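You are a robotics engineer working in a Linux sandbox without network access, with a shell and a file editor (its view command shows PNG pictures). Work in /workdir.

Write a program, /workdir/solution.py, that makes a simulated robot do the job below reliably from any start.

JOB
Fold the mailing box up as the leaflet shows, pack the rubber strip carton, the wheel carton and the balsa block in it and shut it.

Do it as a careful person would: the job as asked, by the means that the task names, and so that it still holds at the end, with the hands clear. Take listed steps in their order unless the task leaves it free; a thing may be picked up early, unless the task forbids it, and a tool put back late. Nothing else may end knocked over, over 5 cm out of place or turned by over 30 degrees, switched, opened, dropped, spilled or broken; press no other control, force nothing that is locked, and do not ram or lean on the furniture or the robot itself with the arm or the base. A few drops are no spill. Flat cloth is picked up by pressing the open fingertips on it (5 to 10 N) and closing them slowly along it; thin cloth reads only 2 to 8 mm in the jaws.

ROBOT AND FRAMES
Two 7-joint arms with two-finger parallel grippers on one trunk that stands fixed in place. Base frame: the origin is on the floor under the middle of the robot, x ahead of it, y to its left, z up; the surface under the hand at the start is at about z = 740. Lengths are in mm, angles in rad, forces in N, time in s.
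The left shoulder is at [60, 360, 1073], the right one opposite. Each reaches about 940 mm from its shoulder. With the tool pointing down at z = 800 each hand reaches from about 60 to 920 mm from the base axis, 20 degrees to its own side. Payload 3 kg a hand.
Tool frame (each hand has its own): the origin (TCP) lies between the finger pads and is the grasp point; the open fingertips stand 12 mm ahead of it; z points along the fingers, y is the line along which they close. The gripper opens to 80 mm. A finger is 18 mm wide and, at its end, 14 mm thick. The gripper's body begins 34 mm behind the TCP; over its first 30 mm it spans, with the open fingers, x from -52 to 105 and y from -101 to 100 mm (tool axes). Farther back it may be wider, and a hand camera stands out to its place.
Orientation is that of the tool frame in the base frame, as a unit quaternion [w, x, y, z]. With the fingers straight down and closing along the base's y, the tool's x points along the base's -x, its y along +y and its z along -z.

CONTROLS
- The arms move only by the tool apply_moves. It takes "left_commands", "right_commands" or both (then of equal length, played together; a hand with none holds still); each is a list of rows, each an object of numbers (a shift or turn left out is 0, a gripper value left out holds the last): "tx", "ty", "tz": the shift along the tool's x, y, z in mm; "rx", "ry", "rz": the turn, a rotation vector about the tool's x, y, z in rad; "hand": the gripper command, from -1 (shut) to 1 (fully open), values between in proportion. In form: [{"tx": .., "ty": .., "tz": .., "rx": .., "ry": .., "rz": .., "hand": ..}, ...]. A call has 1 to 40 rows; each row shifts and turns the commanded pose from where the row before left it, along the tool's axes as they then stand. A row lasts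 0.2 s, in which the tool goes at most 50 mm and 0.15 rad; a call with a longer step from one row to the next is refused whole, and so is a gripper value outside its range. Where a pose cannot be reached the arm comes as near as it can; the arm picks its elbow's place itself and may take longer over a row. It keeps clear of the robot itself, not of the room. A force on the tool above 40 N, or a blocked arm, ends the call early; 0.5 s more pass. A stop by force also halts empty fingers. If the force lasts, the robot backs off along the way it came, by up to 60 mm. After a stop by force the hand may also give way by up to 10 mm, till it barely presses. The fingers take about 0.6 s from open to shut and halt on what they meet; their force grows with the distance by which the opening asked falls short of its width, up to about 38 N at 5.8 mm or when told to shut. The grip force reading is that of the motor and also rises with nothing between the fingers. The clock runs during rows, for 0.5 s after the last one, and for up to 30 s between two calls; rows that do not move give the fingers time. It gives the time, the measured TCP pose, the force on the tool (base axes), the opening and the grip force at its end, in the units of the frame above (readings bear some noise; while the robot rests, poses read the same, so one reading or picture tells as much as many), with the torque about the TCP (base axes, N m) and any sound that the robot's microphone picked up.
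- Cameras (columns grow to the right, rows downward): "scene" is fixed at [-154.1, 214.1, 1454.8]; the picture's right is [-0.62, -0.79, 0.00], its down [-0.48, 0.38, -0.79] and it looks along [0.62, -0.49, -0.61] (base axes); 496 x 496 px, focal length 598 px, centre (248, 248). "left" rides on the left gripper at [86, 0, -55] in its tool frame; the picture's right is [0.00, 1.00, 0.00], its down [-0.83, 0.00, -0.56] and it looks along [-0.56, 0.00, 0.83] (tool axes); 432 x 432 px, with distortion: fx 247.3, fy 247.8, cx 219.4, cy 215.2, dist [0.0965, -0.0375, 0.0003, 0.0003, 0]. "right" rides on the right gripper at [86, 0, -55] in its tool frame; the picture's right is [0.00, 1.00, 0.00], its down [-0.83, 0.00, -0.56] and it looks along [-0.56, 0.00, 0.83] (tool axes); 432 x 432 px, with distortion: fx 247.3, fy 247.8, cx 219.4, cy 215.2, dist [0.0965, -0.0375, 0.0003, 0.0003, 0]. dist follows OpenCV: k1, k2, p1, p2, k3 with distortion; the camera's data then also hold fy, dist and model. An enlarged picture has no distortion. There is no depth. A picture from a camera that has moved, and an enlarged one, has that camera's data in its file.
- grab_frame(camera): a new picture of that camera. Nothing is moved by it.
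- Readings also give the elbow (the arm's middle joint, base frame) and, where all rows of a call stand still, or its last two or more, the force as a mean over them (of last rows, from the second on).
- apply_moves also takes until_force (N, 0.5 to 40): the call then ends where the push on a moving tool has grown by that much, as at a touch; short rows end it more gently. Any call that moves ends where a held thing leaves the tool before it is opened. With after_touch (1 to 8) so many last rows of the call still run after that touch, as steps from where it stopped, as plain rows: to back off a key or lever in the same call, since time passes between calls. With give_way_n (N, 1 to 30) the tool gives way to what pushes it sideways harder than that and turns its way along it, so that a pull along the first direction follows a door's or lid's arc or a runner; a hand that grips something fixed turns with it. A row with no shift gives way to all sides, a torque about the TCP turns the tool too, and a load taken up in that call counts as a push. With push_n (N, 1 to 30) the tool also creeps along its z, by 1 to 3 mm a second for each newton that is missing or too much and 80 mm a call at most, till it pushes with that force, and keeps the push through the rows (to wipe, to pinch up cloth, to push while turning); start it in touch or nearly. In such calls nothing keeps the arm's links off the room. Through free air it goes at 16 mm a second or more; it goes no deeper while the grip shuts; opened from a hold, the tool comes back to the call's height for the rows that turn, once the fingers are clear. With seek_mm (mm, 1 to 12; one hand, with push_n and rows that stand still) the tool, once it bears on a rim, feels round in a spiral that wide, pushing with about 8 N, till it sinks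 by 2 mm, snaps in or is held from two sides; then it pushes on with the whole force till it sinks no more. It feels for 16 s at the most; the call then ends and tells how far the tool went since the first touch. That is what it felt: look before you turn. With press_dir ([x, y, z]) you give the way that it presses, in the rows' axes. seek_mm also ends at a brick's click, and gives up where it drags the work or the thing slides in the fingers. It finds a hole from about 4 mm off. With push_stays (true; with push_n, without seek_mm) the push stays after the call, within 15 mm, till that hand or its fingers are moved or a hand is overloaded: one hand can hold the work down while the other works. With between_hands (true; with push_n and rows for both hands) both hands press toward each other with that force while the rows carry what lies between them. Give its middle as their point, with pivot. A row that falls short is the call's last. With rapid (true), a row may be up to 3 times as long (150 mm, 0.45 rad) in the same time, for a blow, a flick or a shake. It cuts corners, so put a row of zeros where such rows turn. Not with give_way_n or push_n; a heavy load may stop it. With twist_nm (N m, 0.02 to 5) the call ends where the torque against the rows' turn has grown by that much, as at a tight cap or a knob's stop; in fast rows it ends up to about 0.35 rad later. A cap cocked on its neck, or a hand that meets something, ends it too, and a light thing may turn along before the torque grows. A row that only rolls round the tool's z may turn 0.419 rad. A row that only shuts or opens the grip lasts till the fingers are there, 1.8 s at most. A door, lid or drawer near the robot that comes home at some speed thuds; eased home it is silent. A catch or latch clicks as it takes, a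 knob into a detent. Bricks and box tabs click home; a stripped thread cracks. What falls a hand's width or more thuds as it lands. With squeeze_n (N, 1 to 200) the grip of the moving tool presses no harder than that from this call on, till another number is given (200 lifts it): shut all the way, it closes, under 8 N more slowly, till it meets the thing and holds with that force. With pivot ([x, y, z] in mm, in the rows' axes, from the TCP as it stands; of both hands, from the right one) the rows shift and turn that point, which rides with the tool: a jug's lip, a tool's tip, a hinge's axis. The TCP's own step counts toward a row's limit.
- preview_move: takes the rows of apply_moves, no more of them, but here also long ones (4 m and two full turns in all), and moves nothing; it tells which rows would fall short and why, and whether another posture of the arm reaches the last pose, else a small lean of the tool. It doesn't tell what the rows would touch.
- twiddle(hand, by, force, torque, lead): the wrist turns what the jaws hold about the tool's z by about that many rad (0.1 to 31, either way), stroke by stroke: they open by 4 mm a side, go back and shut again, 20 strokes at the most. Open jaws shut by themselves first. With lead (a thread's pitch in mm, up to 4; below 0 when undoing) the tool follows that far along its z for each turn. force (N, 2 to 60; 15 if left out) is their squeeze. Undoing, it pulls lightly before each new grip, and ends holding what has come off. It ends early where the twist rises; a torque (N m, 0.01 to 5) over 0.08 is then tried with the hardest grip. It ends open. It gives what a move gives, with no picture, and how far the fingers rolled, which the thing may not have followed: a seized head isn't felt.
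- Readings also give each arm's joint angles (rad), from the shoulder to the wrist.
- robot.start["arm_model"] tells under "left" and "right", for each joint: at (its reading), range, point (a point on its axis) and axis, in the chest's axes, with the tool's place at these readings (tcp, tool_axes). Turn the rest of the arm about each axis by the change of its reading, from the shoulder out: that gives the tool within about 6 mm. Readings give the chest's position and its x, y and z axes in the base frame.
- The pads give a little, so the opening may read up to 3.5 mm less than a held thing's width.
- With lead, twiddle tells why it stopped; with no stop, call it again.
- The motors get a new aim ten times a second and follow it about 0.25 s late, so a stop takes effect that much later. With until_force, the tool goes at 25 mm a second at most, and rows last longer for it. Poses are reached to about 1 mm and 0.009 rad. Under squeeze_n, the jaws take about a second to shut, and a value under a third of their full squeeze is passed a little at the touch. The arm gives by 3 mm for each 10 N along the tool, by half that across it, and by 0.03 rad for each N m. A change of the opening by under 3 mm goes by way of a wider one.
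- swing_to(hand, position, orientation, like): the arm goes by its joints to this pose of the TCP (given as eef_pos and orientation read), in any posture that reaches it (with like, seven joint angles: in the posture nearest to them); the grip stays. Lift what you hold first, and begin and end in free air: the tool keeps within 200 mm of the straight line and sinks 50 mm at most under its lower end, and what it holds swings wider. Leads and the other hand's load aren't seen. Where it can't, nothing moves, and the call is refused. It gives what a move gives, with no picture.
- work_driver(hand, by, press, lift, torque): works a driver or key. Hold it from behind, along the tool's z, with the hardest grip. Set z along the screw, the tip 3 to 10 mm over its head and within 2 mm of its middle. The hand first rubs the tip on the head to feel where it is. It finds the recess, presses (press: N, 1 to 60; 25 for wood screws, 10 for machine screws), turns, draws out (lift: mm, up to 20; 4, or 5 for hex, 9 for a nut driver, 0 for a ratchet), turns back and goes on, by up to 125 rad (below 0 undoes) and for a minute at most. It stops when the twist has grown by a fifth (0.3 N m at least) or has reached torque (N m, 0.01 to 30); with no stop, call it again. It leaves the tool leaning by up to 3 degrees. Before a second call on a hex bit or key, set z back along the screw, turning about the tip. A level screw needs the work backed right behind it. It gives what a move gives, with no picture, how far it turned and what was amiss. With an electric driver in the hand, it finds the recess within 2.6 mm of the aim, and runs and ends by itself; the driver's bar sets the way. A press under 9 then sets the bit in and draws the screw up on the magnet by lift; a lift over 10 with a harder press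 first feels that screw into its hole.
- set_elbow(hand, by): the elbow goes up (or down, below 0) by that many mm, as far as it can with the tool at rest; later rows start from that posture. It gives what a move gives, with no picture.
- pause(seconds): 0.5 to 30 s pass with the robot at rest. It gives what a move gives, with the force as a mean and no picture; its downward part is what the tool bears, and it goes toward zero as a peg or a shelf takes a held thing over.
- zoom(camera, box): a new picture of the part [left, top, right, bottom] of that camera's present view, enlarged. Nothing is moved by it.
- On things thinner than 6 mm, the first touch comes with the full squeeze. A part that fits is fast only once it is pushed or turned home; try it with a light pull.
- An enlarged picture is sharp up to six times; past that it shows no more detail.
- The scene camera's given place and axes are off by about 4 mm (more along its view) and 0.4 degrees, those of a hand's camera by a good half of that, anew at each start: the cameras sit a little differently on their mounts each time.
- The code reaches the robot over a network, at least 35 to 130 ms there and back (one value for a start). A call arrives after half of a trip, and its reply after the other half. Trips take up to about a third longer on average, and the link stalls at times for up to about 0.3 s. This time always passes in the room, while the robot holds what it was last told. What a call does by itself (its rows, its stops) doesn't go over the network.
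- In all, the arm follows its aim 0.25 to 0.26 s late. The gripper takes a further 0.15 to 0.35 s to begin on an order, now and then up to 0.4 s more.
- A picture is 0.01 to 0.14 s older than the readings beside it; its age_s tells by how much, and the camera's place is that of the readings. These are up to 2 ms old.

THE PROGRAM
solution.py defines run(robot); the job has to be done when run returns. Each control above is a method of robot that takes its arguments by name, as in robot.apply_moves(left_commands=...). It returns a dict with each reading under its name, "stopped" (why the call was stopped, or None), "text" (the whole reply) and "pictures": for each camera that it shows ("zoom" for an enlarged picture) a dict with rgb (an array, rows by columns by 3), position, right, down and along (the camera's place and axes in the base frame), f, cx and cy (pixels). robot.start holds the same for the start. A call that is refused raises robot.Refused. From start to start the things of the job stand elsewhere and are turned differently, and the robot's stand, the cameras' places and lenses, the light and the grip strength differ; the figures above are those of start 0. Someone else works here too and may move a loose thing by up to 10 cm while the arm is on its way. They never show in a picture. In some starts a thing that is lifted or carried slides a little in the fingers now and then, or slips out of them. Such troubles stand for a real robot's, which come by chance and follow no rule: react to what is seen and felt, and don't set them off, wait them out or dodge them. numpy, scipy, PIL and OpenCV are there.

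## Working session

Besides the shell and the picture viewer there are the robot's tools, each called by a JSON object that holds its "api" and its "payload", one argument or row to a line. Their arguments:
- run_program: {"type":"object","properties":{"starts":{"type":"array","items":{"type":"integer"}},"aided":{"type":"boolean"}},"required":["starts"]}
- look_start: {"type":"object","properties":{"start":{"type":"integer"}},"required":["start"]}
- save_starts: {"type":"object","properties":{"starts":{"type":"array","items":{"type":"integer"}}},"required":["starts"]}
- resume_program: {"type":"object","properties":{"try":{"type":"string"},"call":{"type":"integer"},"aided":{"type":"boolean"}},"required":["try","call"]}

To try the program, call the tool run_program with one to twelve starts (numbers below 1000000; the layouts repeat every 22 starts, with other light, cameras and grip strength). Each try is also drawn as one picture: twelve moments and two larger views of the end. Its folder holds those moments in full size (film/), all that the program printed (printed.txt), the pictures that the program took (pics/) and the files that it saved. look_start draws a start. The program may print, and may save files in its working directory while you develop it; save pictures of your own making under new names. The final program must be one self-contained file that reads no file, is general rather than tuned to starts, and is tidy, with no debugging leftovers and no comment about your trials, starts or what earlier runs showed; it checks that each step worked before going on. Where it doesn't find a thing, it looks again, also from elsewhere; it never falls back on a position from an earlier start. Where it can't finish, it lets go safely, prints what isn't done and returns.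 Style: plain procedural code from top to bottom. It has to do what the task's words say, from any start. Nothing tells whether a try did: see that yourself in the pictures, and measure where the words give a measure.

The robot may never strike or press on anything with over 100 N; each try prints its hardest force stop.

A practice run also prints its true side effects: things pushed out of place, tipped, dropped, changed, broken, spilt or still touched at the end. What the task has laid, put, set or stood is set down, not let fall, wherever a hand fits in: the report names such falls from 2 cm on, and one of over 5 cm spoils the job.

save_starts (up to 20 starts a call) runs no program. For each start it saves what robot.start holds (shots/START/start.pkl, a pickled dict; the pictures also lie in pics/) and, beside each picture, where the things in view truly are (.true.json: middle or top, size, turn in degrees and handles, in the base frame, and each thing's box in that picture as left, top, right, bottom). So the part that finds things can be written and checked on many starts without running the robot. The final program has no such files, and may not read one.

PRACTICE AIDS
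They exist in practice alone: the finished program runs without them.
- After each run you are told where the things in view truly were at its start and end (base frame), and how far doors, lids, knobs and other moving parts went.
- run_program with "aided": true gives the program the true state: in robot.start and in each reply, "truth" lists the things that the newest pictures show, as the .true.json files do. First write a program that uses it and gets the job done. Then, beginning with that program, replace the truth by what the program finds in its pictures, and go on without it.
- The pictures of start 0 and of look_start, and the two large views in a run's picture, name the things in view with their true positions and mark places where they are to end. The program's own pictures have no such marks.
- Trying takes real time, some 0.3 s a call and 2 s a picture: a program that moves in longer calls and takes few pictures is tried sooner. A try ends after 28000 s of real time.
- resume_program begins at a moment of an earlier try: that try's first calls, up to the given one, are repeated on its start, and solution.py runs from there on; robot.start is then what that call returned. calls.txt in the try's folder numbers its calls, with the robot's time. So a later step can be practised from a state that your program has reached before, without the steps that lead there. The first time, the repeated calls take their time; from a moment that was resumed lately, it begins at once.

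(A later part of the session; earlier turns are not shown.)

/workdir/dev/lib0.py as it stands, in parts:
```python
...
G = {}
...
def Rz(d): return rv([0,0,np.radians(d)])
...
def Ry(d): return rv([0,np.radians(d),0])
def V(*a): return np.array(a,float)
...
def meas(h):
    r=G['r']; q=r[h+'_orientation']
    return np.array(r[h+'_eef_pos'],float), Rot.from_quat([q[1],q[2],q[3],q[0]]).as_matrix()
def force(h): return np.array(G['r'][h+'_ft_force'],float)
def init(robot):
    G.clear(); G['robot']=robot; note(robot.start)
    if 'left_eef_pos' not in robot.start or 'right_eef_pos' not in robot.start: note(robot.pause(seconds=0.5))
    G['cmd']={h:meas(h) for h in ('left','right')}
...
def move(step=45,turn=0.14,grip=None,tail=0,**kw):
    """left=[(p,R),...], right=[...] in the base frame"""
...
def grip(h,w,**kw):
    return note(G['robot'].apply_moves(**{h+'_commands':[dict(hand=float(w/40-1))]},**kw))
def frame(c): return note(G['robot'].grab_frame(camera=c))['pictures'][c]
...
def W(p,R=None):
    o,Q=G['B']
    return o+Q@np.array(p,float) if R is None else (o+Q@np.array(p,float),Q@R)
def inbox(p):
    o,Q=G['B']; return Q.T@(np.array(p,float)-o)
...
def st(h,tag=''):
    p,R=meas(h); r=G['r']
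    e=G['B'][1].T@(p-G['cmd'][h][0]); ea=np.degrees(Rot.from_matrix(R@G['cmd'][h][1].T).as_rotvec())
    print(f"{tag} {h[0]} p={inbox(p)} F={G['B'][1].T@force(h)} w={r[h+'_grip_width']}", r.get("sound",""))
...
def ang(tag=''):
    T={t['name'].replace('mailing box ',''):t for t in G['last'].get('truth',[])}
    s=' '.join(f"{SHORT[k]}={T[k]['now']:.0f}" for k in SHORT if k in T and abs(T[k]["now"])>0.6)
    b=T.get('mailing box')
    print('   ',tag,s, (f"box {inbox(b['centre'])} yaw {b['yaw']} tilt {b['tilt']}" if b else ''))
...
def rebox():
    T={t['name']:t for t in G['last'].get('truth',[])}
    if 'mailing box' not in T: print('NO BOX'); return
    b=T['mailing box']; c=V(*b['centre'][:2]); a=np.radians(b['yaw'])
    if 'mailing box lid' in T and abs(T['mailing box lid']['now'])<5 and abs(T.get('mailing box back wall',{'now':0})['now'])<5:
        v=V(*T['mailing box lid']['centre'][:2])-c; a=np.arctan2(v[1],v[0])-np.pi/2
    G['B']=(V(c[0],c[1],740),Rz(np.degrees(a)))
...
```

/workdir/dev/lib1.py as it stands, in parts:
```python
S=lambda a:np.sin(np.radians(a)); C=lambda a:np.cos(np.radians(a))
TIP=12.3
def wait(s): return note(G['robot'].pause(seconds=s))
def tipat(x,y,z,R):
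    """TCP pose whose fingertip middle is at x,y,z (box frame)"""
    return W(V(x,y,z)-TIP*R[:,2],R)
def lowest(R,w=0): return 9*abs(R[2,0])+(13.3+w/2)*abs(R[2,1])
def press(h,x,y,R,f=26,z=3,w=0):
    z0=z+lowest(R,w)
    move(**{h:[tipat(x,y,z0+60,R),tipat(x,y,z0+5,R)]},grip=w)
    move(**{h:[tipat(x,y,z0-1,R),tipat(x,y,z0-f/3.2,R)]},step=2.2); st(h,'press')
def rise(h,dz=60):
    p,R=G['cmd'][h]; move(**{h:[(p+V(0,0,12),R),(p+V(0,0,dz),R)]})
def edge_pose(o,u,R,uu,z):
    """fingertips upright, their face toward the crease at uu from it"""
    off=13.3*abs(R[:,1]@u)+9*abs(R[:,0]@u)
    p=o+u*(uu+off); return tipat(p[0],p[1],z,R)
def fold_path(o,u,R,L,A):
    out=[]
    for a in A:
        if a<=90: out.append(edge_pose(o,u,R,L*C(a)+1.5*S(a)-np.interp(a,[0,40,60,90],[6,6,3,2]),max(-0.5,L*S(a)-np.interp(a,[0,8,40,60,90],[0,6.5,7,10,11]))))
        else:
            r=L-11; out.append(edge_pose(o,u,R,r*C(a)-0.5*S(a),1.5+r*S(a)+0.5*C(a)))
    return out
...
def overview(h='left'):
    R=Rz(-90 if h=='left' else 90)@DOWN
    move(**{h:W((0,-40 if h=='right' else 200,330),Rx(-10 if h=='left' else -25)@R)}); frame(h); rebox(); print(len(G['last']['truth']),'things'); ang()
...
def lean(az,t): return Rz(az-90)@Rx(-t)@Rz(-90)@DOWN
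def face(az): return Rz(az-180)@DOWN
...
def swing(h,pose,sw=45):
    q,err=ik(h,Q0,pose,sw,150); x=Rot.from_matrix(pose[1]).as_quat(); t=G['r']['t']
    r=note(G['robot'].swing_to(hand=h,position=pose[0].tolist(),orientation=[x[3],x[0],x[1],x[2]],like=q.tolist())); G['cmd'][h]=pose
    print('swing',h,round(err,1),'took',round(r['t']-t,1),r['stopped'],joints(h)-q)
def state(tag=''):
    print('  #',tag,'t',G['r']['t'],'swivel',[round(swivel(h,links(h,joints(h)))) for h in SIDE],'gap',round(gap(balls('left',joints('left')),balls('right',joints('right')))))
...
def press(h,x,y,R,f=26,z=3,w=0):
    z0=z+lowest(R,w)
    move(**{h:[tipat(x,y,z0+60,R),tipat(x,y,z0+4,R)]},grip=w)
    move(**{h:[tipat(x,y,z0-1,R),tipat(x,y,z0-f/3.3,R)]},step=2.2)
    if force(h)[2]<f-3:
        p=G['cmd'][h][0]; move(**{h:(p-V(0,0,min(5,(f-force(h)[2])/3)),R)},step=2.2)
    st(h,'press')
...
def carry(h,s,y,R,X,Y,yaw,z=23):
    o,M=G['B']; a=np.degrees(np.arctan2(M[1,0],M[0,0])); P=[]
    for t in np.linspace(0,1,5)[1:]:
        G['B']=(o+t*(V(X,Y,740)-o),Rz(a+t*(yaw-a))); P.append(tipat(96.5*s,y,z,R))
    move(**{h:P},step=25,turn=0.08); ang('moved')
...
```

```bash
cd /workdir/dev; tail -1 ../runs/032_start9/calls.txt; cat >> lib1.py <<'E'
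def fold_up(h,o,u,R,L,top=137,stay=5):
    P=lambda uu,z: edge_pose(o,u,R,uu,z)
    move(**{h:[P(L+7,70),P(L+7,5)]},grip=0)
    dz=inbox(meas(h)[0])[2]-TIP-5; z0=0.9-dz
    move(**{h:[P(L+6,z0),P(L-4,z0)]},step=2); st(h,'edge')
    e=(inbox(meas(h)[0])-o)@u-(13.3*abs(R[:,1]@u)+9*abs(R[:,0]@u))-L; f=(G['B'][1].T@force(h))@u
    print('edge off by',round(e,1),'f',round(f,1),'dz',round(dz,1)); o=o+u*e
    move(**{h:[P(L*C(a)-5,L*S(a)+z0) for a in (0,4,8,14,20,26,33,40)]},step=6); st(h,'up'); ang()
    move(**{h:[P(L+4,L*S(32)),P(L+6,4)]},step=12)
    move(**{h:[P(L+4,z0),P(L-2,z0)]},step=3); ang('rest')
    o=o-u*3
    move(**{h:fold_path(o,u,R,L,[a for a in (14,20,26,32,40,48,58,70,82,95,110,122,134) if a<top-3]+[top])},step=10); st(h,'top'); ang()
    if stay: wait(stay)
    move(**{h:fold_path(o,u,R,L,[a for a in (115,90,65) if a<top])+[P(L*C(45)+5,L*S(45)),P(L*C(45)+5,80)]},step=30); ang('rest')
E
cat > e14.py <<'E'
def run(robot):
    init(robot); frame('left'); rebox(); G['B']=(V(491,166,740),Rz(0)); h='right'
    swing('left',W((-40,330,260),face(90)))
    for name,c,yaw,wd,ht,to in (('rubber',(435,-99),-69,45,28,(-33,32)),('wheel',(573,-171),136,45,26,(42,32)),('balsa',(554,-86),169,35,25,(0,-32))):
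        az=(yaw-90)%180+90
        R=face(az); P=lambda z:(V(*c,740+z+TIP),R)
        move(right=[P(110)],grip=70); move(right=P(9)); grip(h,0); st(h,name); move(right=P(80))
        Q=lambda z: tipat(*to,z,face(180))
        move(right=[Q(80),Q(18)]); move(right=Q(9),step=2,until_force=4); st(h,'set'); grip(h,wd+8); move(right=Q(90))
    move(right=tipat(-96.5,-40,90,face(-90)),grip=30); move(right=tipat(-96.5,-40,23,face(-90))); grip(h,0)
    carry(h,-1,-40,face(-90),500,20,0); grip(h,30); rise(h,80)
    G['B']=(V(500,20,740),Rz(0))
    swing('left',tipat(-140,235,100,face(90))); frame('left'); ang()
    RH=lean(-90,25)
    move(right=tipat(55,165,110,Ry(-10)@RH),grip=0); press(h,55,165,Ry(-10)@RH); state()
    fold_up('left',V(-92,235,0),V(-1,0,0),face(90),37.5); state()
    move(left=tipat(0,320,90,face(90)))
    rise(h); press(h,-20,165,RH)
    fold_up('left',V(-20,272,0),V(0,1,0),face(90),38); state()
    move(left=tipat(140,235,90,face(90)))
    rise(h); press(h,-45,165,Ry(10)@RH)
    fold_up('left',V(92,235,0),V(1,0,0),face(90),37.5); state()
    rise(h,100); move(right=W((0,-150,200),face(-90))); overview()
E
./mk lib0.py arm.py lib1.py e14.py
```

```text
93 171.5 s grab_frame
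```

{"api": "resume_program", "payload": {
  "try": "032_start9",
  "call": 93,
  "aided": true
}}

```text
start 9: the program crashed; ended at 223 s after 33 calls; force stops 1, the hardest at 42 N; side effects: none; picture: runs/035_start9/film.png
truly, at the start (base frame, mm): mailing box middle [555.0, 170.0, 741.0], turned -6.0 degrees; rubber strip carton middle [435.0, -98.0, 754.0], turned -69.0 degrees; mailing box inside top [555.0, 172.0, 743.0], turned -6.0 degrees; wheel carton middle [573.0, -171.0, 753.0], turned 136.0 degrees; balsa block middle [555.0, -82.0, 752.0], turned 163.0 degrees; mailing box back wall middle [565.0, 271.0, 741.0], turned to -0.0 degrees (shut 90.0, open 0.0); mailing box lid middle [574.0, 367.0, 741.0], turned to 0.0 degrees (shut 90.0, open 0.0); mailing box right back ear middle [683.0, 259.0, 741.0], turned to 0.0 degrees (shut 90.0, open 0.0); mailing box right lid wing middle [683.0, 359.0, 741.0], turned to 0.0 degrees (shut 90.0, open 0.0); mailing box left back ear middle [446.0, 283.0, 741.0], turned to 0.0 degrees (shut 90.0, open 0.0); mailing box left lid wing middle [466.0, 381.0, 741.0], turned to 0.0 degrees (shut 90.0, open 0.0); polishing cloth middle [443.0, -361.0, 754.0], its own corners [[332.0, -288.0, 755.0], [358.0, -375.0, 741.0], [558.0, -382.0, 741.0], [502.0, -273.0, 741.0]], 38% lying open; mailing box lid flap middle [583.0, 459.0, 741.0], turned to 0.0 degrees (shut 90.0, open 0.0); mailing box right side middle [673.0, 158.0, 741.0], turned to 0.0 degrees (shut 90.0, open 0.0); mailing box left side middle [436.0, 182.0, 741.0], turned to 0.0 degrees (shut 90.0, open 0.0); box leaflet middle [827.0, 112.0, 873.0], turned -97.0 degrees
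truly, at the end (base frame, mm): mailing box middle [501.0, 13.0, 741.0], turned 0.0 degrees; rubber strip carton middle [467.0, 48.0, 757.0], turned -1.0 degrees; mailing box inside top [501.0, 15.0, 743.0], turned 0.0 degrees; wheel carton middle [541.0, 45.0, 756.0], turned -180.0 degrees; balsa block middle [501.0, -17.0, 755.0], turned 180.0 degrees; mailing box left side middle [404.0, 13.0, 764.0], turned to 89.7 degrees (shut 90.0, open 0.0); mailing box left front ear middle [432.0, -63.0, 764.0], turned to 89.6 degrees (shut 90.0, open 0.0); mailing box wall top middle [500.0, -63.0, 787.0], turned to 86.0 degrees (shut 90.0, open 0.0); mailing box inner wall middle [500.0, -59.0, 765.0], turned to 93.1 degrees (shut 90.0, open 0.0); mailing box front wall middle [500.0, -67.0, 764.0], turned to 89.4 degrees (shut 90.0, open 0.0); mailing box left back ear middle [429.0, 93.0, 764.0], turned to 81.1 degrees (shut 90.0, open 0.0); mailing box back wall middle [501.0, 115.0, 741.0], turned to 0.0 degrees (shut 90.0, open 0.0); mailing box right side middle [597.0, 12.0, 764.0], turned to 89.0 degrees (shut 90.0, open 0.0); mailing box right back ear middle [573.0, 93.0, 764.0], turned to 79.7 degrees (shut 90.0, open 0.0); mailing box left lid wing middle [392.0, 214.0, 742.0], turned to 0.2 degrees (shut 90.0, open 0.0); mailing box lid middle [501.0, 211.0, 742.0], turned to -0.0 degrees (shut 90.0, open 0.0)
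truly, parts that move: mailing box back wall turns from 90 (shut) to 0 (open) degrees: -0 at the start, -0 to 0.3 on the way, 0 at the end; mailing box lid turns from 90 (shut) to 0 (open) degrees: 0 at the start, -0.2 to 0 on the way, -0 at the end; mailing box right back ear turns from 90 (shut) to 0 (open) degrees: 0 at the start, 0 to 79.8 on the way, 79.7 at the end; mailing box right lid wing turns from 90 (shut) to 0 (open) degrees: 0 at the start, 0 to 0.2 on the way, 0.2 at the end; mailing box left back ear turns from 90 (shut) to 0 (open) degrees: 0 at the start, 0 to 81.2 on the way, 81.1 at the end; mailing box left lid wing turns from 90 (shut) to 0 (open) degrees: 0 at the start, 0 to 0.2 on the way, 0.2 at the end; mailing box lid flap turns from 90 (shut) to 0 (open) degrees: 0 at the start, 0 to 0.3 on the way, 0.3 at the end; mailing box right side turns from 90 (shut) to 0 (open) degrees: 0 at the start, 0 to 91.8 on the way, 89 at the end
swing left 0.3 took 1.3 None [ 0.  0. -0. -0. -0.  0.  0.]
rubber r p=[ -56.1 -264.8   23.6] F=[-0.9  0.4  0. ] w=43.9 
set r p=[-34.2  33.3  26.7] F=[ 0.8  0.  -1.6] w=43.9 
wheel r p=[  85.2 -337.2   20.5] F=[ 0.  -0.2  2.2] w=43.7 
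set r p=[42.8 31.4 23.6] F=[ 0.3 -0.2  0.2] w=43.7 
balsa r p=[  62.6 -249.6   21.5] F=[-0.5 -0.3 -0.2] w=34.4 
set r p=[ -0.5 -30.9  24.5] F=[0.6 0.7 0.3] w=34.4 
    moved LS=90 RS=89 RFE=90 LBE=81 RBE=80 FW=89 WT=86 IW=93 box [ 0. -7.  2.] yaw 0.0 tilt 0
Traceback (most recent call last):
  File "solution.py", line 356, in run
    swing('left',tipat(-140,235,100,face(90))); frame('left'); ang()
    ~~~~~^^^^^^^^^^^^^^^^^^^^^^^^^^^^^^^^^^^^^
  File "solution.py", line 265, in swing
    r=note(G['robot'].swing_to(hand=h,position=pose[0].tolist(),orientation=[x[3],x[0],x[1],x[2]],like=q.tolist())); G['cmd'][h]=pose
           ~~~~~~~~~~~~~~~~~~~^^^^^^^^^^^^^^^^^^^^^^^^^^^^^^^^^^^^^^^^^^^^^^^^^^^^^^^^^^^^^^^^^^^^^^^^^^^^^^^^^^^^
Refused: it found no way there; nothing moved
```

```bash
cd /workdir; cat $(ls -d runs/* | tail -1)/printed.txt | sed -E 's/ (LBE|RBE|LFE|RFE|LS|RS|FW|WT|IW)=[0-9]*//g' | head -42
```

```text
swing left 0.3 took 1.3 None [ 0.  0. -0. -0. -0.  0.  0.]
rubber r p=[ -56.1 -264.8   23.6] F=[-0.9  0.4  0. ] w=43.9 
set r p=[-34.2  33.3  26.7] F=[ 0.8  0.  -1.6] w=43.9 
wheel r p=[  85.2 -337.2   20.5] F=[ 0.  -0.2  2.2] w=43.7 
set r p=[42.8 31.4 23.6] F=[ 0.3 -0.2  0.2] w=43.7 
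balsa r p=[  62.6 -249.6   21.5] F=[-0.5 -0.3 -0.2] w=34.4 
set r p=[ -0.5 -30.9  24.5] F=[0.6 0.7 0.3] w=34.4 
    moved box [ 0. -7.  2.] yaw 0.0 tilt 0
Traceback (most recent call last):
  File "solution.py", line 356, in run
    swing('left',tipat(-140,235,100,face(90))); frame('left'); ang()
    ~~~~~^^^^^^^^^^^^^^^^^^^^^^^^^^^^^^^^^^^^^
  File "solution.py", line 265, in swing
    r=note(G['robot'].swing_to(hand=h,position=pose[0].tolist(),orientation=[x[3],x[0],x[1],x[2]],like=q.tolist())); G['cmd'][h]=pose
           ~~~~~~~~~~~~~~~~~~~^^^^^^^^^^^^^^^^^^^^^^^^^^^^^^^^^^^^^^^^^^^^^^^^^^^^^^^^^^^^^^^^^^^^^^^^^^^^^^^^^^^^
Refused: it found no way there; nothing moved
```

```bash
cd /workdir/dev; tail -3 ../runs/035_start9/calls.txt; cat > e14.py <<'E'
def run(robot):
    init(robot); frame('right'); G['B']=(V(501,13,740),Rz(0)); h='right'
    move(right=tipat(-96.5,-20,90,face(-90)),grip=30); move(right=tipat(-96.5,-20,23,face(-90))); grip(h,0)
    carry(h,-1,-20,face(-90),505,-70,0); grip(h,30); rise(h,80); rebox(); G['B']=(G['B'][0],Rz(0))
    swing('left',tipat(-140,235,100,face(90))); frame('left'); ang()
    RH=lean(-90,25)
    move(right=tipat(55,165,110,Ry(-10)@RH),grip=0); press(h,55,165,Ry(-10)@RH); state()
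    fold_up('left',V(-92,235,0),V(-1,0,0),face(90),37.5); state()
    move(left=tipat(-20,320,90,face(90)))
    rise(h); press(h,-20,165,RH)
    fold_up('left',V(-20,272,0),V(0,1,0),face(90),38); state()
    move(left=tipat(140,235,90,face(90)))
    rise(h); press(h,-45,165,Ry(10)@RH)
    fold_up('left',V(92,235,0),V(1,0,0),face(90),37.5); state()
    rise(h,100); move(right=W((0,-150,200),face(-90))); overview()
E
./mk lib0.py arm.py lib1.py e14.py
```

```text
123 220.6 s apply_moves
124 221.7 s apply_moves
125 222.9 s apply_moves
```

{"api": "resume_program", "payload": {
  "try": "035_start9",
  "call": 125,
  "aided": true
}}

```text
start 9: the program crashed; ended at 270 s after 31 calls; force stops 1, the hardest at 40 N; side effects: spares pack lid is still touched; pack rubber is still touched; picture: runs/036_start9/film.png
truly, at the start (base frame, mm): mailing box middle [555.0, 170.0, 741.0], turned -6.0 degrees; rubber strip carton middle [435.0, -98.0, 754.0], turned -69.0 degrees; mailing box inside top [555.0, 172.0, 743.0], turned -6.0 degrees; wheel carton middle [573.0, -171.0, 753.0], turned 136.0 degrees; balsa block middle [555.0, -82.0, 752.0], turned 163.0 degrees; mailing box back wall middle [565.0, 271.0, 741.0], turned to -0.0 degrees (shut 90.0, open 0.0); mailing box lid middle [574.0, 367.0, 741.0], turned to 0.0 degrees (shut 90.0, open 0.0); mailing box right back ear middle [683.0, 259.0, 741.0], turned to 0.0 degrees (shut 90.0, open 0.0); mailing box right lid wing middle [683.0, 359.0, 741.0], turned to 0.0 degrees (shut 90.0, open 0.0); mailing box left back ear middle [446.0, 283.0, 741.0], turned to 0.0 degrees (shut 90.0, open 0.0); mailing box left lid wing middle [466.0, 381.0, 741.0], turned to 0.0 degrees (shut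 90.0, open 0.0); polishing cloth middle [443.0, -361.0, 754.0], its own corners [[332.0, -288.0, 755.0], [358.0, -375.0, 741.0], [558.0, -382.0, 741.0], [502.0, -273.0, 741.0]], 38% lying open; mailing box lid flap middle [583.0, 459.0, 741.0], turned to 0.0 degrees (shut 90.0, open 0.0); mailing box right side middle [673.0, 158.0, 741.0], turned to 0.0 degrees (shut 90.0, open 0.0); mailing box left side middle [436.0, 182.0, 741.0], turned to 0.0 degrees (shut 90.0, open 0.0); box leaflet middle [827.0, 112.0, 873.0], turned -97.0 degrees
truly, at the end (base frame, mm): mailing box middle [499.0, -75.0, 741.0], turned -9.0 degrees; rubber strip carton middle [472.0, -36.0, 757.0], turned -9.0 degrees; wheel carton middle [545.0, -49.0, 756.0], turned 172.0 degrees; balsa block middle [496.0, -104.0, 755.0], turned 171.0 degrees; mailing box lid middle [529.0, 121.0, 741.0], turned to -0.1 degrees (shut 90.0, open 0.0); mailing box lid flap middle [543.0, 212.0, 745.0], turned to 11.8 degrees (shut 90.0, open 0.0); mailing box left lid wing middle [426.0, 140.0, 753.0], turned to 41.4 degrees (shut 90.0, open 0.0); mailing box back wall middle [514.0, 26.0, 741.0], turned to 0.1 degrees (shut 90.0, open 0.0); mailing box left back ear middle [440.0, 15.0, 764.0], turned to 81.1 degrees (shut 90.0, open 0.0); mailing box right back ear middle [582.0, -6.0, 764.0], turned to 79.6 degrees (shut 90.0, open 0.0); mailing box left side middle [403.0, -60.0, 764.0], turned to 89.6 degrees (shut 90.0, open 0.0); mailing box right side middle [595.0, -89.0, 764.0], turned to 88.9 degrees (shut 90.0, open 0.0); mailing box inner wall middle [488.0, -146.0, 765.0], turned to 93.1 degrees (shut 90.0, open 0.0); mailing box wall top middle [487.0, -150.0, 787.0], turned to 86.0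 degrees (shut 90.0, open 0.0); mailing box front wall middle [487.0, -153.0, 764.0], turned to 89.4 degrees (shut 90.0, open 0.0); box leaflet middle [827.0, 112.0, 873.0], turned -97.0 degrees
truly, parts that move: mailing box back wall turns from 90 (shut) to 0 (open) degrees: -0 at the start, -0 to 0.2 on the way, 0.1 at the end; mailing box lid turns from 90 (shut) to 0 (open) degrees: 0 at the start, -0.1 to 5 on the way, -0.1 at the end; mailing box right back ear turns from 90 (shut) to 0 (open) degrees: 0 at the start, 0 to 79.7 on the way, 79.6 at the end; mailing box right lid wing turns from 90 (shut) to 0 (open) degrees: 0 at the start, 0 to 0.2 on the way, 0.2 at the end; mailing box left back ear turns from 90 (shut) to 0 (open) degrees: 0 at the start, 0 to 81.2 on the way, 81.1 at the end; mailing box left lid wing turns from 90 (shut) to 0 (open) degrees: 0 at the start, -0.1 to 74.5 on the way, 41.4 at the end; mailing box lid flap turns from 90 (shut) to 0 (open) degrees: 0 at the start, 0 to 35.2 on the way, 11.8 at the end; mailing box right side turns from 90 (shut) to 0 (open) degrees: 0 at the start, 0 to 89 on the way, 88.9 at the end
    moved LS=90 RS=89 LFE=90 LBE=81 RBE=80 FW=89 WT=86 IW=93 box [-2.  7.  1.] yaw 0.0 tilt 0
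swing left 0.2 took 2.4 None [ 0. -0.  0.  0.  0. -0. -0.]
     LS=90 RS=89 LFE=90 LBE=81 FW=89 WT=86 IW=93 box [0. 0. 1.] yaw 0.0 tilt 0
press r p=[ 52.  158.6  19.8] F=[-3.9 -2.  19.8] w=0.0 
  #  t 235.5 swivel [43, 20] gap 86
edge l p=[-141.3  235.6   13.4] F=[-6.2  2.9  0.5] w=0.0 
edge off by -1.5 f 6.2 dz -0.5
up l p=[-131.4  236.1   37.4] F=[-10.9   4.4  -1.6] w=0.0 
     LS=90 RS=89 LBE=81 RBE=80 WT=86 IW=93 LID=5 LW=22 box [2. 1. 1.] yaw -1.0 tilt 0
    rest LS=90 RS=89 LBE=81 RBE=80 WT=86 IW=93 LW=5 box [2. 1. 1.] yaw -1.0 tilt 0
top l p=[-82.4 233.9  33.3] F=[-5.   0.3  5.4] w=0.0 
     LS=90 RS=89 LBE=81 RBE=80 WT=86 IW=93 LW=74 box [ -3. -10.   1.] yaw -9.0 tilt 0
    rest LS=90 RS=89 LBE=81 RBE=80 WT=86 IW=93 LW=41 box [ -3. -10.   1.] yaw -9.0 tilt 0
  #  t 254.5 swivel [41, 22] gap 81
  stopped: stopped in row 4 (right hand): the force on the tool passed its limit at 40 N (the readings are from after the stop); the commanded pose is now the measured one
press r p=[-19.4 160.4  17.4] F=[-2.3 -1.3 25.6] w=0.0 
edge l p=[-22.4 316.1  13.2] F=[ 0.4  0.7 -0.4] w=0.0 
edge off by -2.9 f 0.7 dz 2.4
up l p=[-21.8 306.   36.2] F=[-0.7  6.9 -0.8] w=0.0 
     LS=90 RS=89 LFE=90 LBE=81 RBE=80 IW=93 LW=41 FL=35 box [ -4. -12.   1.] yaw -9.0 tilt 0
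    rest LS=90 RS=89 LFE=90 LBE=81 RBE=80 IW=93 LW=41 FL=12 box [ -4. -12.   1.] yaw -9.0 tilt 0
  gap 7
Traceback (most recent call last):
  File "solution.py", line 354, in run
    fold_up('left',V(-20,272,0),V(0,1,0),face(90),38); state()
    ~~~~~~~^^^^^^^^^^^^^^^^^^^^^^^^^^^^^^^^^^^^^^^^^^
  File "solution.py", line 341, in fold_up
    move(**{h:fold_path(o,u,R,L,[a for a in (14,20,26,32,40,48,58,70,82,95,110,122,134) if a<top-3]+[top])},step=10); st(h,'top'); ang()
    ~~~~^^^^^^^^^^^^^^^^^^^^^^^^^^^^^^^^^^^^^^^^^^^^^^^^^^^^^^^^^^^^^^^^^^^^^^^^^^^^^^^^^^^^^^^^^^^^^^^^^^^^^^^^^^^^
  File "solution.py", line 40, in move
    guard(paths)
    ~~~~~^^^^^^^
  File "solution.py", line 322, in guard
    if low<G.get('mingap',8): raise RuntimeError('hands too close')
                              ^^^^^^^^^^^^^^^^^^^^^^^^^^^^^^^^^^^^^
RuntimeError: hands too close
```

```bash
cd /workdir; cat > dev/p <<'E'
#!/bin/sh
cat $(ls -d /workdir/runs/* | tail -1)/printed.txt | sed -E 's/ (LFE|RFE|LS|RS|FW|WT|IW)=[0-9]*//g' | head -${1:-30}
E
chmod +x dev/p; dev/p 24
```

```text
    moved LBE=81 RBE=80 box [-2.  7.  1.] yaw 0.0 tilt 0
swing left 0.2 took 2.4 None [ 0. -0.  0.  0.  0. -0. -0.]
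     LBE=81 box [0. 0. 1.] yaw 0.0 tilt 0
press r p=[ 52.  158.6  19.8] F=[-3.9 -2.  19.8] w=0.0 
  #  t 235.5 swivel [43, 20] gap 86
edge l p=[-141.3  235.6   13.4] F=[-6.2  2.9  0.5] w=0.0 
edge off by -1.5 f 6.2 dz -0.5
up l p=[-131.4  236.1   37.4] F=[-10.9   4.4  -1.6] w=0.0 
     LBE=81 RBE=80 LID=5 LW=22 box [2. 1. 1.] yaw -1.0 tilt 0
    rest LBE=81 RBE=80 LW=5 box [2. 1. 1.] yaw -1.0 tilt 0
top l p=[-82.4 233.9  33.3] F=[-5.   0.3  5.4] w=0.0 
     LBE=81 RBE=80 LW=74 box [ -3. -10.   1.] yaw -9.0 tilt 0
    rest LBE=81 RBE=80 LW=41 box [ -3. -10.   1.] yaw -9.0 tilt 0
  #  t 254.5 swivel [41, 22] gap 81
  stopped: stopped in row 4 (right hand): the force on the tool passed its limit at 40 N (the readings are from after the stop); the commanded pose is now the measured one
press r p=[-19.4 160.4  17.4] F=[-2.3 -1.3 25.6] w=0.0 
edge l p=[-22.4 316.1  13.2] F=[ 0.4  0.7 -0.4] w=0.0 
edge off by -2.9 f 0.7 dz 2.4
up l p=[-21.8 306.   36.2] F=[-0.7  6.9 -0.8] w=0.0 
     LBE=81 RBE=80 LW=41 FL=35 box [ -4. -12.   1.] yaw -9.0 tilt 0
    rest LBE=81 RBE=80 LW=41 FL=12 box [ -4. -12.   1.] yaw -9.0 tilt 0
  gap 7
Traceback (most recent call last):
```

```bash
cd /workdir/dev; sed -n 126,136p ../runs/036_start9/calls.txt | tr '\n' ';'; cat >> lib1.py <<'E'
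def press(h,x,y,R,f=24,z=3,w=0):
    z0=z+lowest(R,w)
    move(**{h:[tipat(x,y,z0+60,R),tipat(x,y,z0+4,R)]},grip=w)
    e=meas(h)[0]-G['cmd'][h][0]
    move(**{h:(G['cmd'][h][0]-e-V(0,0,6),R if 0 else G['cmd'][h][1])},step=1.3)
    for i in range(4):
        d=f-force(h)[2]
        if abs(d)<3: break
        p,Q=G['cmd'][h]; move(**{h:(p-V(0,0,np.clip(d/3.2,-6,6)),Q)},step=1.6)
    st(h,'press')
def fold_up(h,o,u,R,L,top=137,stay=5):
    P=lambda uu,z: edge_pose(o,u,R,uu,z)
    move(**{h:[P(L+7,70),P(L+7,5)]},grip=0)
    dz=inbox(meas(h)[0])[2]-TIP-5; z0=0.9-dz
    move(**{h:[P(L+6,z0),P(L-4,z0)]},step=2); st(h,'edge')
    e=(inbox(meas(h)[0])-o)@u-(13.3*abs(R[:,1]@u)+9*abs(R[:,0]@u))-L; f=(G['B'][1].T@force(h))@u
    print('edge off by',round(e,1),'f',round(f,1),'dz',round(dz,1)); o=o+u*e
    move(**{h:[P(L*C(a)-3.5,L*S(a)+z0) for a in (0,4,8,14,20,26,33,40)]},step=6); st(h,'up'); ang()
    move(**{h:[P(L+4,L*S(32)),P(L+6,4)]},step=12)
    move(**{h:[P(L+4,z0),P(L-2,z0)]},step=3); ang('rest')
    o=o-u*2
    move(**{h:fold_path(o,u,R,L,[a for a in (14,20,26,32,40,48,58,70,82,95,110,122,134) if a<top-3]+[top])},step=10); st(h,'top'); ang()
    if stay: wait(stay)
    move(**{h:fold_path(o,u,R,L,[a for a in (115,90,65) if a<top])+[P(L*C(45)+5,L*S(45)),P(L*C(45)+5,80)]},step=30); ang('rest')
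E
cat > e14.py <<'E'
def run(robot):
    init(robot); frame('left'); rebox(); G['B']=(G['B'][0],Rz(0)); h='right'; print(G['B'][0])
    RH=face(-90)
    move(right=tipat(25,148,110,RH),grip=80); press(h,25,148,RH,w=80); state()
    fold_up('left',V(-92,243,0),V(-1,0,0),face(90),37.5,top=112); state(); st(h)
    move(left=[tipat(-120,330,90,face(90)),tipat(-35,330,90,face(90))])
    fold_up('left',V(-35,272,0),V(0,1,0),face(90),38); state()
    move(left=[tipat(-35,330,90,face(90)),tipat(140,330,90,face(90))])
    rise(h); press(h,-25,148,RH,w=80)
    fold_up('left',V(92,243,0),V(1,0,0),face(90),37.5,top=112); state()
    rise(h,100); move(right=W((0,-150,200),face(-90))); overview()
E
./mk lib0.py arm.py lib1.py e14.py
```

```text
126 220.7 s grab_frame;127 221.4 s apply_moves;128 222.4 s apply_moves;129 223.6 s apply_moves;130 224.9 s apply_moves;131 226.1 s apply_moves;132 227.2 s apply_moves;133 229.6 s swing_to;134 229.7 s grab_frame;135 231.4 s apply_moves;136 232.6 s apply_moves;
```

{"api": "resume_program", "payload": {
  "try": "036_start9",
  "call": 133,
  "aided": true
}}

```text
start 9: the program ran to its end; ended at 309 s after 42 calls; force stops 3, the hardest at 40 N; side effects: none; picture: runs/037_start9/film.png
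truly, at the start (base frame, mm): mailing box middle [555.0, 170.0, 741.0], turned -6.0 degrees; rubber strip carton middle [435.0, -98.0, 754.0], turned -69.0 degrees; mailing box inside top [555.0, 172.0, 743.0], turned -6.0 degrees; wheel carton middle [573.0, -171.0, 753.0], turned 136.0 degrees; balsa block middle [555.0, -82.0, 752.0], turned 163.0 degrees; mailing box back wall middle [565.0, 271.0, 741.0], turned to -0.0 degrees (shut 90.0, open 0.0); mailing box lid middle [574.0, 367.0, 741.0], turned to 0.0 degrees (shut 90.0, open 0.0); mailing box right back ear middle [683.0, 259.0, 741.0], turned to 0.0 degrees (shut 90.0, open 0.0); mailing box right lid wing middle [683.0, 359.0, 741.0], turned to 0.0 degrees (shut 90.0, open 0.0); mailing box left back ear middle [446.0, 283.0, 741.0], turned to 0.0 degrees (shut 90.0, open 0.0); mailing box left lid wing middle [466.0, 381.0, 741.0], turned to 0.0 degrees (shut 90.0, open 0.0); polishing cloth middle [443.0, -361.0, 754.0], its own corners [[332.0, -288.0, 755.0], [358.0, -375.0, 741.0], [558.0, -382.0, 741.0], [502.0, -273.0, 741.0]], 38% lying open; mailing box lid flap middle [583.0, 459.0, 741.0], turned to 0.0 degrees (shut 90.0, open 0.0); mailing box right side middle [673.0, 158.0, 741.0], turned to 0.0 degrees (shut 90.0, open 0.0); mailing box left side middle [436.0, 182.0, 741.0], turned to 0.0 degrees (shut 90.0, open 0.0); box leaflet middle [827.0, 112.0, 873.0], turned -97.0 degrees
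truly, at the end (base frame, mm): mailing box middle [511.0, -75.0, 741.0], turned 1.0 degrees; rubber strip carton middle [478.0, -41.0, 757.0], turned 0.0 degrees; mailing box inside top [511.0, -74.0, 743.0], turned 1.0 degrees; wheel carton middle [553.0, -42.0, 756.0], turned -179.0 degrees; balsa block middle [512.0, -105.0, 755.0], turned -180.0 degrees; mailing box wall top middle [512.0, -151.0, 787.0], turned to 86.0 degrees (shut 90.0, open 0.0); mailing box front wall middle [512.0, -155.0, 764.0], turned to 89.4 degrees (shut 90.0, open 0.0); mailing box inner wall middle [512.0, -147.0, 765.0], turned to 93.1 degrees (shut 90.0, open 0.0); mailing box left side middle [414.0, -76.0, 764.0], turned to 89.5 degrees (shut 90.0, open 0.0); polishing cloth middle [443.0, -361.0, 754.0], its own corners [[332.0, -288.0, 755.0], [358.0, -375.0, 741.0], [558.0, -382.0, 741.0], [502.0, -273.0, 741.0]], 38% lying open; mailing box right side middle [608.0, -74.0, 764.0], turned to 88.9 degrees (shut 90.0, open 0.0); mailing box left back ear middle [438.0, 4.0, 764.0], turned to 81.1 degrees (shut 90.0, open 0.0); mailing box right back ear middle [582.0, 6.0, 764.0], turned to 79.6 degrees (shut 90.0, open 0.0); mailing box back wall middle [510.0, 26.0, 741.0], turned to 0.0 degrees (shut 90.0, open 0.0); mailing box lid middle [509.0, 123.0, 741.0], turned to -0.0 degrees (shut 90.0, open 0.0); mailing box right lid wing middle [607.0, 127.0, 757.0], turned to 68.1 degrees (shut 90.0, open 0.0)
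truly, parts that move: mailing box back wall turns from 90 (shut) to 0 (open) degrees: -0 at the start, -0.1 to -0 on the way, 0 at the end; mailing box lid turns from 90 (shut) to 0 (open) degrees: 0 at the start, 0 to 0.1 on the way, -0 at the end; mailing box right back ear turns from 90 (shut) to 0 (open) degrees: 0 at the start, 0 to 79.7 on the way, 79.6 at the end; mailing box right lid wing turns from 90 (shut) to 0 (open) degrees: 0 at the start, 0 to 118.5 on the way, 68.1 at the end; mailing box left back ear turns from 90 (shut) to 0 (open) degrees: 0 at the start, 0 to 81.2 on the way, 81.1 at the end; mailing box left lid wing turns from 90 (shut) to 0 (open) degrees: 0 at the start, 0 to 1.4 on the way, 1.3 at the end; mailing box lid flap turns from 90 (shut) to 0 (open) degrees: 0 at the start, 0 to 0.3 on the way, 0.1 at the end; mailing box right side turns from 90 (shut) to 0 (open) degrees: 0 at the start, 0 to 89 on the way, 88.9 at the end
1
  stopped: stopped in row 6 (left hand): the force on the tool passed its limit at 40 N (the readings are from after the stop); the commanded pose is now the measured one
edge l p=[-148.8  243.    12.4] F=[-0.2  1.2  0.7] w=13.8 
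edge off by 6.0 f 0.2 dz 1.9
  stopped: stopped in row 1 (left hand): the force on the tool passed its limit at 40 N (the readings are from after the stop); the commanded pose is now the measured one
up l p=[-148.5  243.3   12.6] F=[ 1.2  0.7 -0.8] w=6.1 
     LS=90 RS=89 LBE=81 RBE=80 FW=89 WT=86 IW=93 box [2. 2. 1.] yaw 0.0 tilt 0
  stopped: stopped in row 4 (left hand): the force on the tool passed its limit at 40 N (the readings are from after the stop); the commanded pose is now the measured one
    rest LS=90 RS=89 LBE=81 RBE=80 FW=89 WT=86 IW=93 box [2. 2. 1.] yaw 0.0 tilt 0
top l p=[-98.9 242.9  38. ] F=[-0.2  0.5  0. ] w=6.1 
     LS=90 RS=89 LBE=81 RBE=80 FW=89 WT=86 IW=93 LW=1 box [3. 1. 1.] yaw -1.0 tilt 0
    rest LS=90 RS=89 LBE=81 RBE=80 FW=89 WT=86 IW=93 LW=1 box [3. 1. 1.] yaw -1.0 tilt 0
  #  t 254.3 swivel [40, 26] gap 56
 r p=[ 26.1 149.2  15.5] F=[-0.2 -0.3  0.5] w=79.6 
edge l p=[-34.2 314.1  13.6] F=[ 1.1 -0.6  0.1] w=0.0 
edge off by -4.9 f -0.6 dz -0.7
up l p=[-33.9 301.2  37.7] F=[-0.3 -0.1  0.5] w=0.0 
     LS=90 RS=89 LBE=81 RBE=80 FW=89 WT=86 IW=93 LW=1 box [ 5. -9.  1.] yaw -1.0 tilt 0
    rest LS=90 RS=89 LBE=81 RBE=80 FW=89 WT=86 IW=93 LW=1 box [ 5. -9.  1.] yaw -1.0 tilt 0
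  gap 24
top l p=[-34.8 253.1  30.7] F=[ 0.3 -0.2  0.7] w=0.0 
     LS=90 RS=89 LBE=81 RBE=80 FW=89 WT=86 IW=93 LW=1 box [  6. -14.   1.] yaw 0.0 tilt 0
    rest LS=90 RS=89 LBE=81 RBE=80 FW=89 WT=86 IW=93 LW=1 box [  6. -14.   1.] yaw 0.0 tilt 0
  #  t 274.4 swivel [43, 26] gap 67
press r p=[-24.1 149.   15. ] F=[-5.5 -5.7 23.1] w=79.7 
edge l p=[145.6 245.   13.9] F=[16.2  3.3  0.1] w=0.0 
edge off by 2.8 f 16.2 dz 0.8
up l p=[137.  244.2  38.1] F=[7.4 3.  0.4] w=0.0 
     LS=90 RS=89 LFE=90 LBE=81 RBE=80 IW=93 LW=1 RW=41 box [  8. -12.   2.] yaw 1.0 tilt 0
    rest LS=90 RS=89 LFE=90 LBE=81 RBE=80 IW=93 LW=1 RW=17 box [  8. -12.   2.] yaw 1.0 tilt 0
  gap 24
top l p=[ 98.3 241.5  38. ] F=[ 5.7 -0.3 -0.4] w=0.0 
     LS=90 RS=89 LFE=90 LBE=81 RBE=80 IW=93 LW=1 RW=118 box [  8. -12.   2.] yaw 1.0 tilt 0
    rest LS=90 RS=89 LFE=90 LBE=81 RBE=80 IW=93 LW=1 RW=68 box [  8. -12.   2.] yaw 1.0 tilt 0
  #  t 303.0 swivel [50, 24] gap 38
16 things
     LS=90 RS=89 LFE=90 LBE=81 RBE=80 FW=89 WT=86 IW=93 box [0. 0. 1.] yaw 1.0 tilt 0
```

```bash
/workdir/dev/p 16
```

```text
[503. -63. 740.]
press r p=[ 25.1 149.   15.1] F=[-4.6 -6.3 24.1] w=79.6 
  #  t 237.5 swivel [43, 26] gap 51
  stopped: stopped in row 6 (left hand): the force on the tool passed its limit at 40 N (the readings are from after the stop); the commanded pose is now the measured one
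edge l p=[-148.8  243.    12.4] F=[-0.2  1.2  0.7] w=13.8 
edge off by 6.0 f 0.2 dz 1.9
  stopped: stopped in row 1 (left hand): the force on the tool passed its limit at 40 N (the readings are from after the stop); the commanded pose is now the measured one
up l p=[-148.5  243.3   12.6] F=[ 1.2  0.7 -0.8] w=6.1 
     LBE=81 RBE=80 box [2. 2. 1.] yaw 0.0 tilt 0
  stopped: stopped in row 4 (left hand): the force on the tool passed its limit at 40 N (the readings are from after the stop); the commanded pose is now the measured one
    rest LBE=81 RBE=80 box [2. 2. 1.] yaw 0.0 tilt 0
top l p=[-98.9 242.9  38. ] F=[-0.2  0.5  0. ] w=6.1 
     LBE=81 RBE=80 LW=1 box [3. 1. 1.] yaw -1.0 tilt 0
    rest LBE=81 RBE=80 LW=1 box [3. 1. 1.] yaw -1.0 tilt 0
  #  t 254.3 swivel [40, 26] gap 56
 r p=[ 26.1 149.2  15.5] F=[-0.2 -0.3  0.5] w=79.6 
```

```bash
cd /workdir; ls; ls dev; ls runs | tail -8; cat dev/mk; cat dev/p; wc -l dev/*.py
```

```text
dev
pics
runs
shots
solution.py
start0
arm.py
body.py
e1.py
e10.py
e11.py
e12.py
e13.py
e14.py
e2.py
e3.py
e4.py
e5.py
e6.py
e7.py
e8.py
e9.py
kin.py
lib0.py
lib1.py
mk
mont.py
p
030_start9
031_start9
032_start9
033_start9
034_start9
035_start9
036_start9
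037_start9
#!/bin/sh
cat "$@" > /workdir/solution.py
#!/bin/sh
cat $(ls -d /workdir/runs/* | tail -1)/printed.txt | sed -E 's/ (LFE|RFE|LS|RS|FW|WT|IW)=[0-9]*//g' | head -${1:-30}
   48 dev/arm.py
   38 dev/body.py
   26 dev/e1.py
   25 dev/e10.py
   23 dev/e11.py
   21 dev/e12.py
   11 dev/e13.py
   11 dev/e14.py
   17 dev/e2.py
   10 dev/e3.py
   24 dev/e4.py
   21 dev/e5.py
   29 dev/e6.py
   21 dev/e7.py
   14 dev/e8.py
   12 dev/e9.py
   23 dev/kin.py
  147 dev/lib0.py
  172 dev/lib1.py
   16 dev/mont.py
  709 total
```

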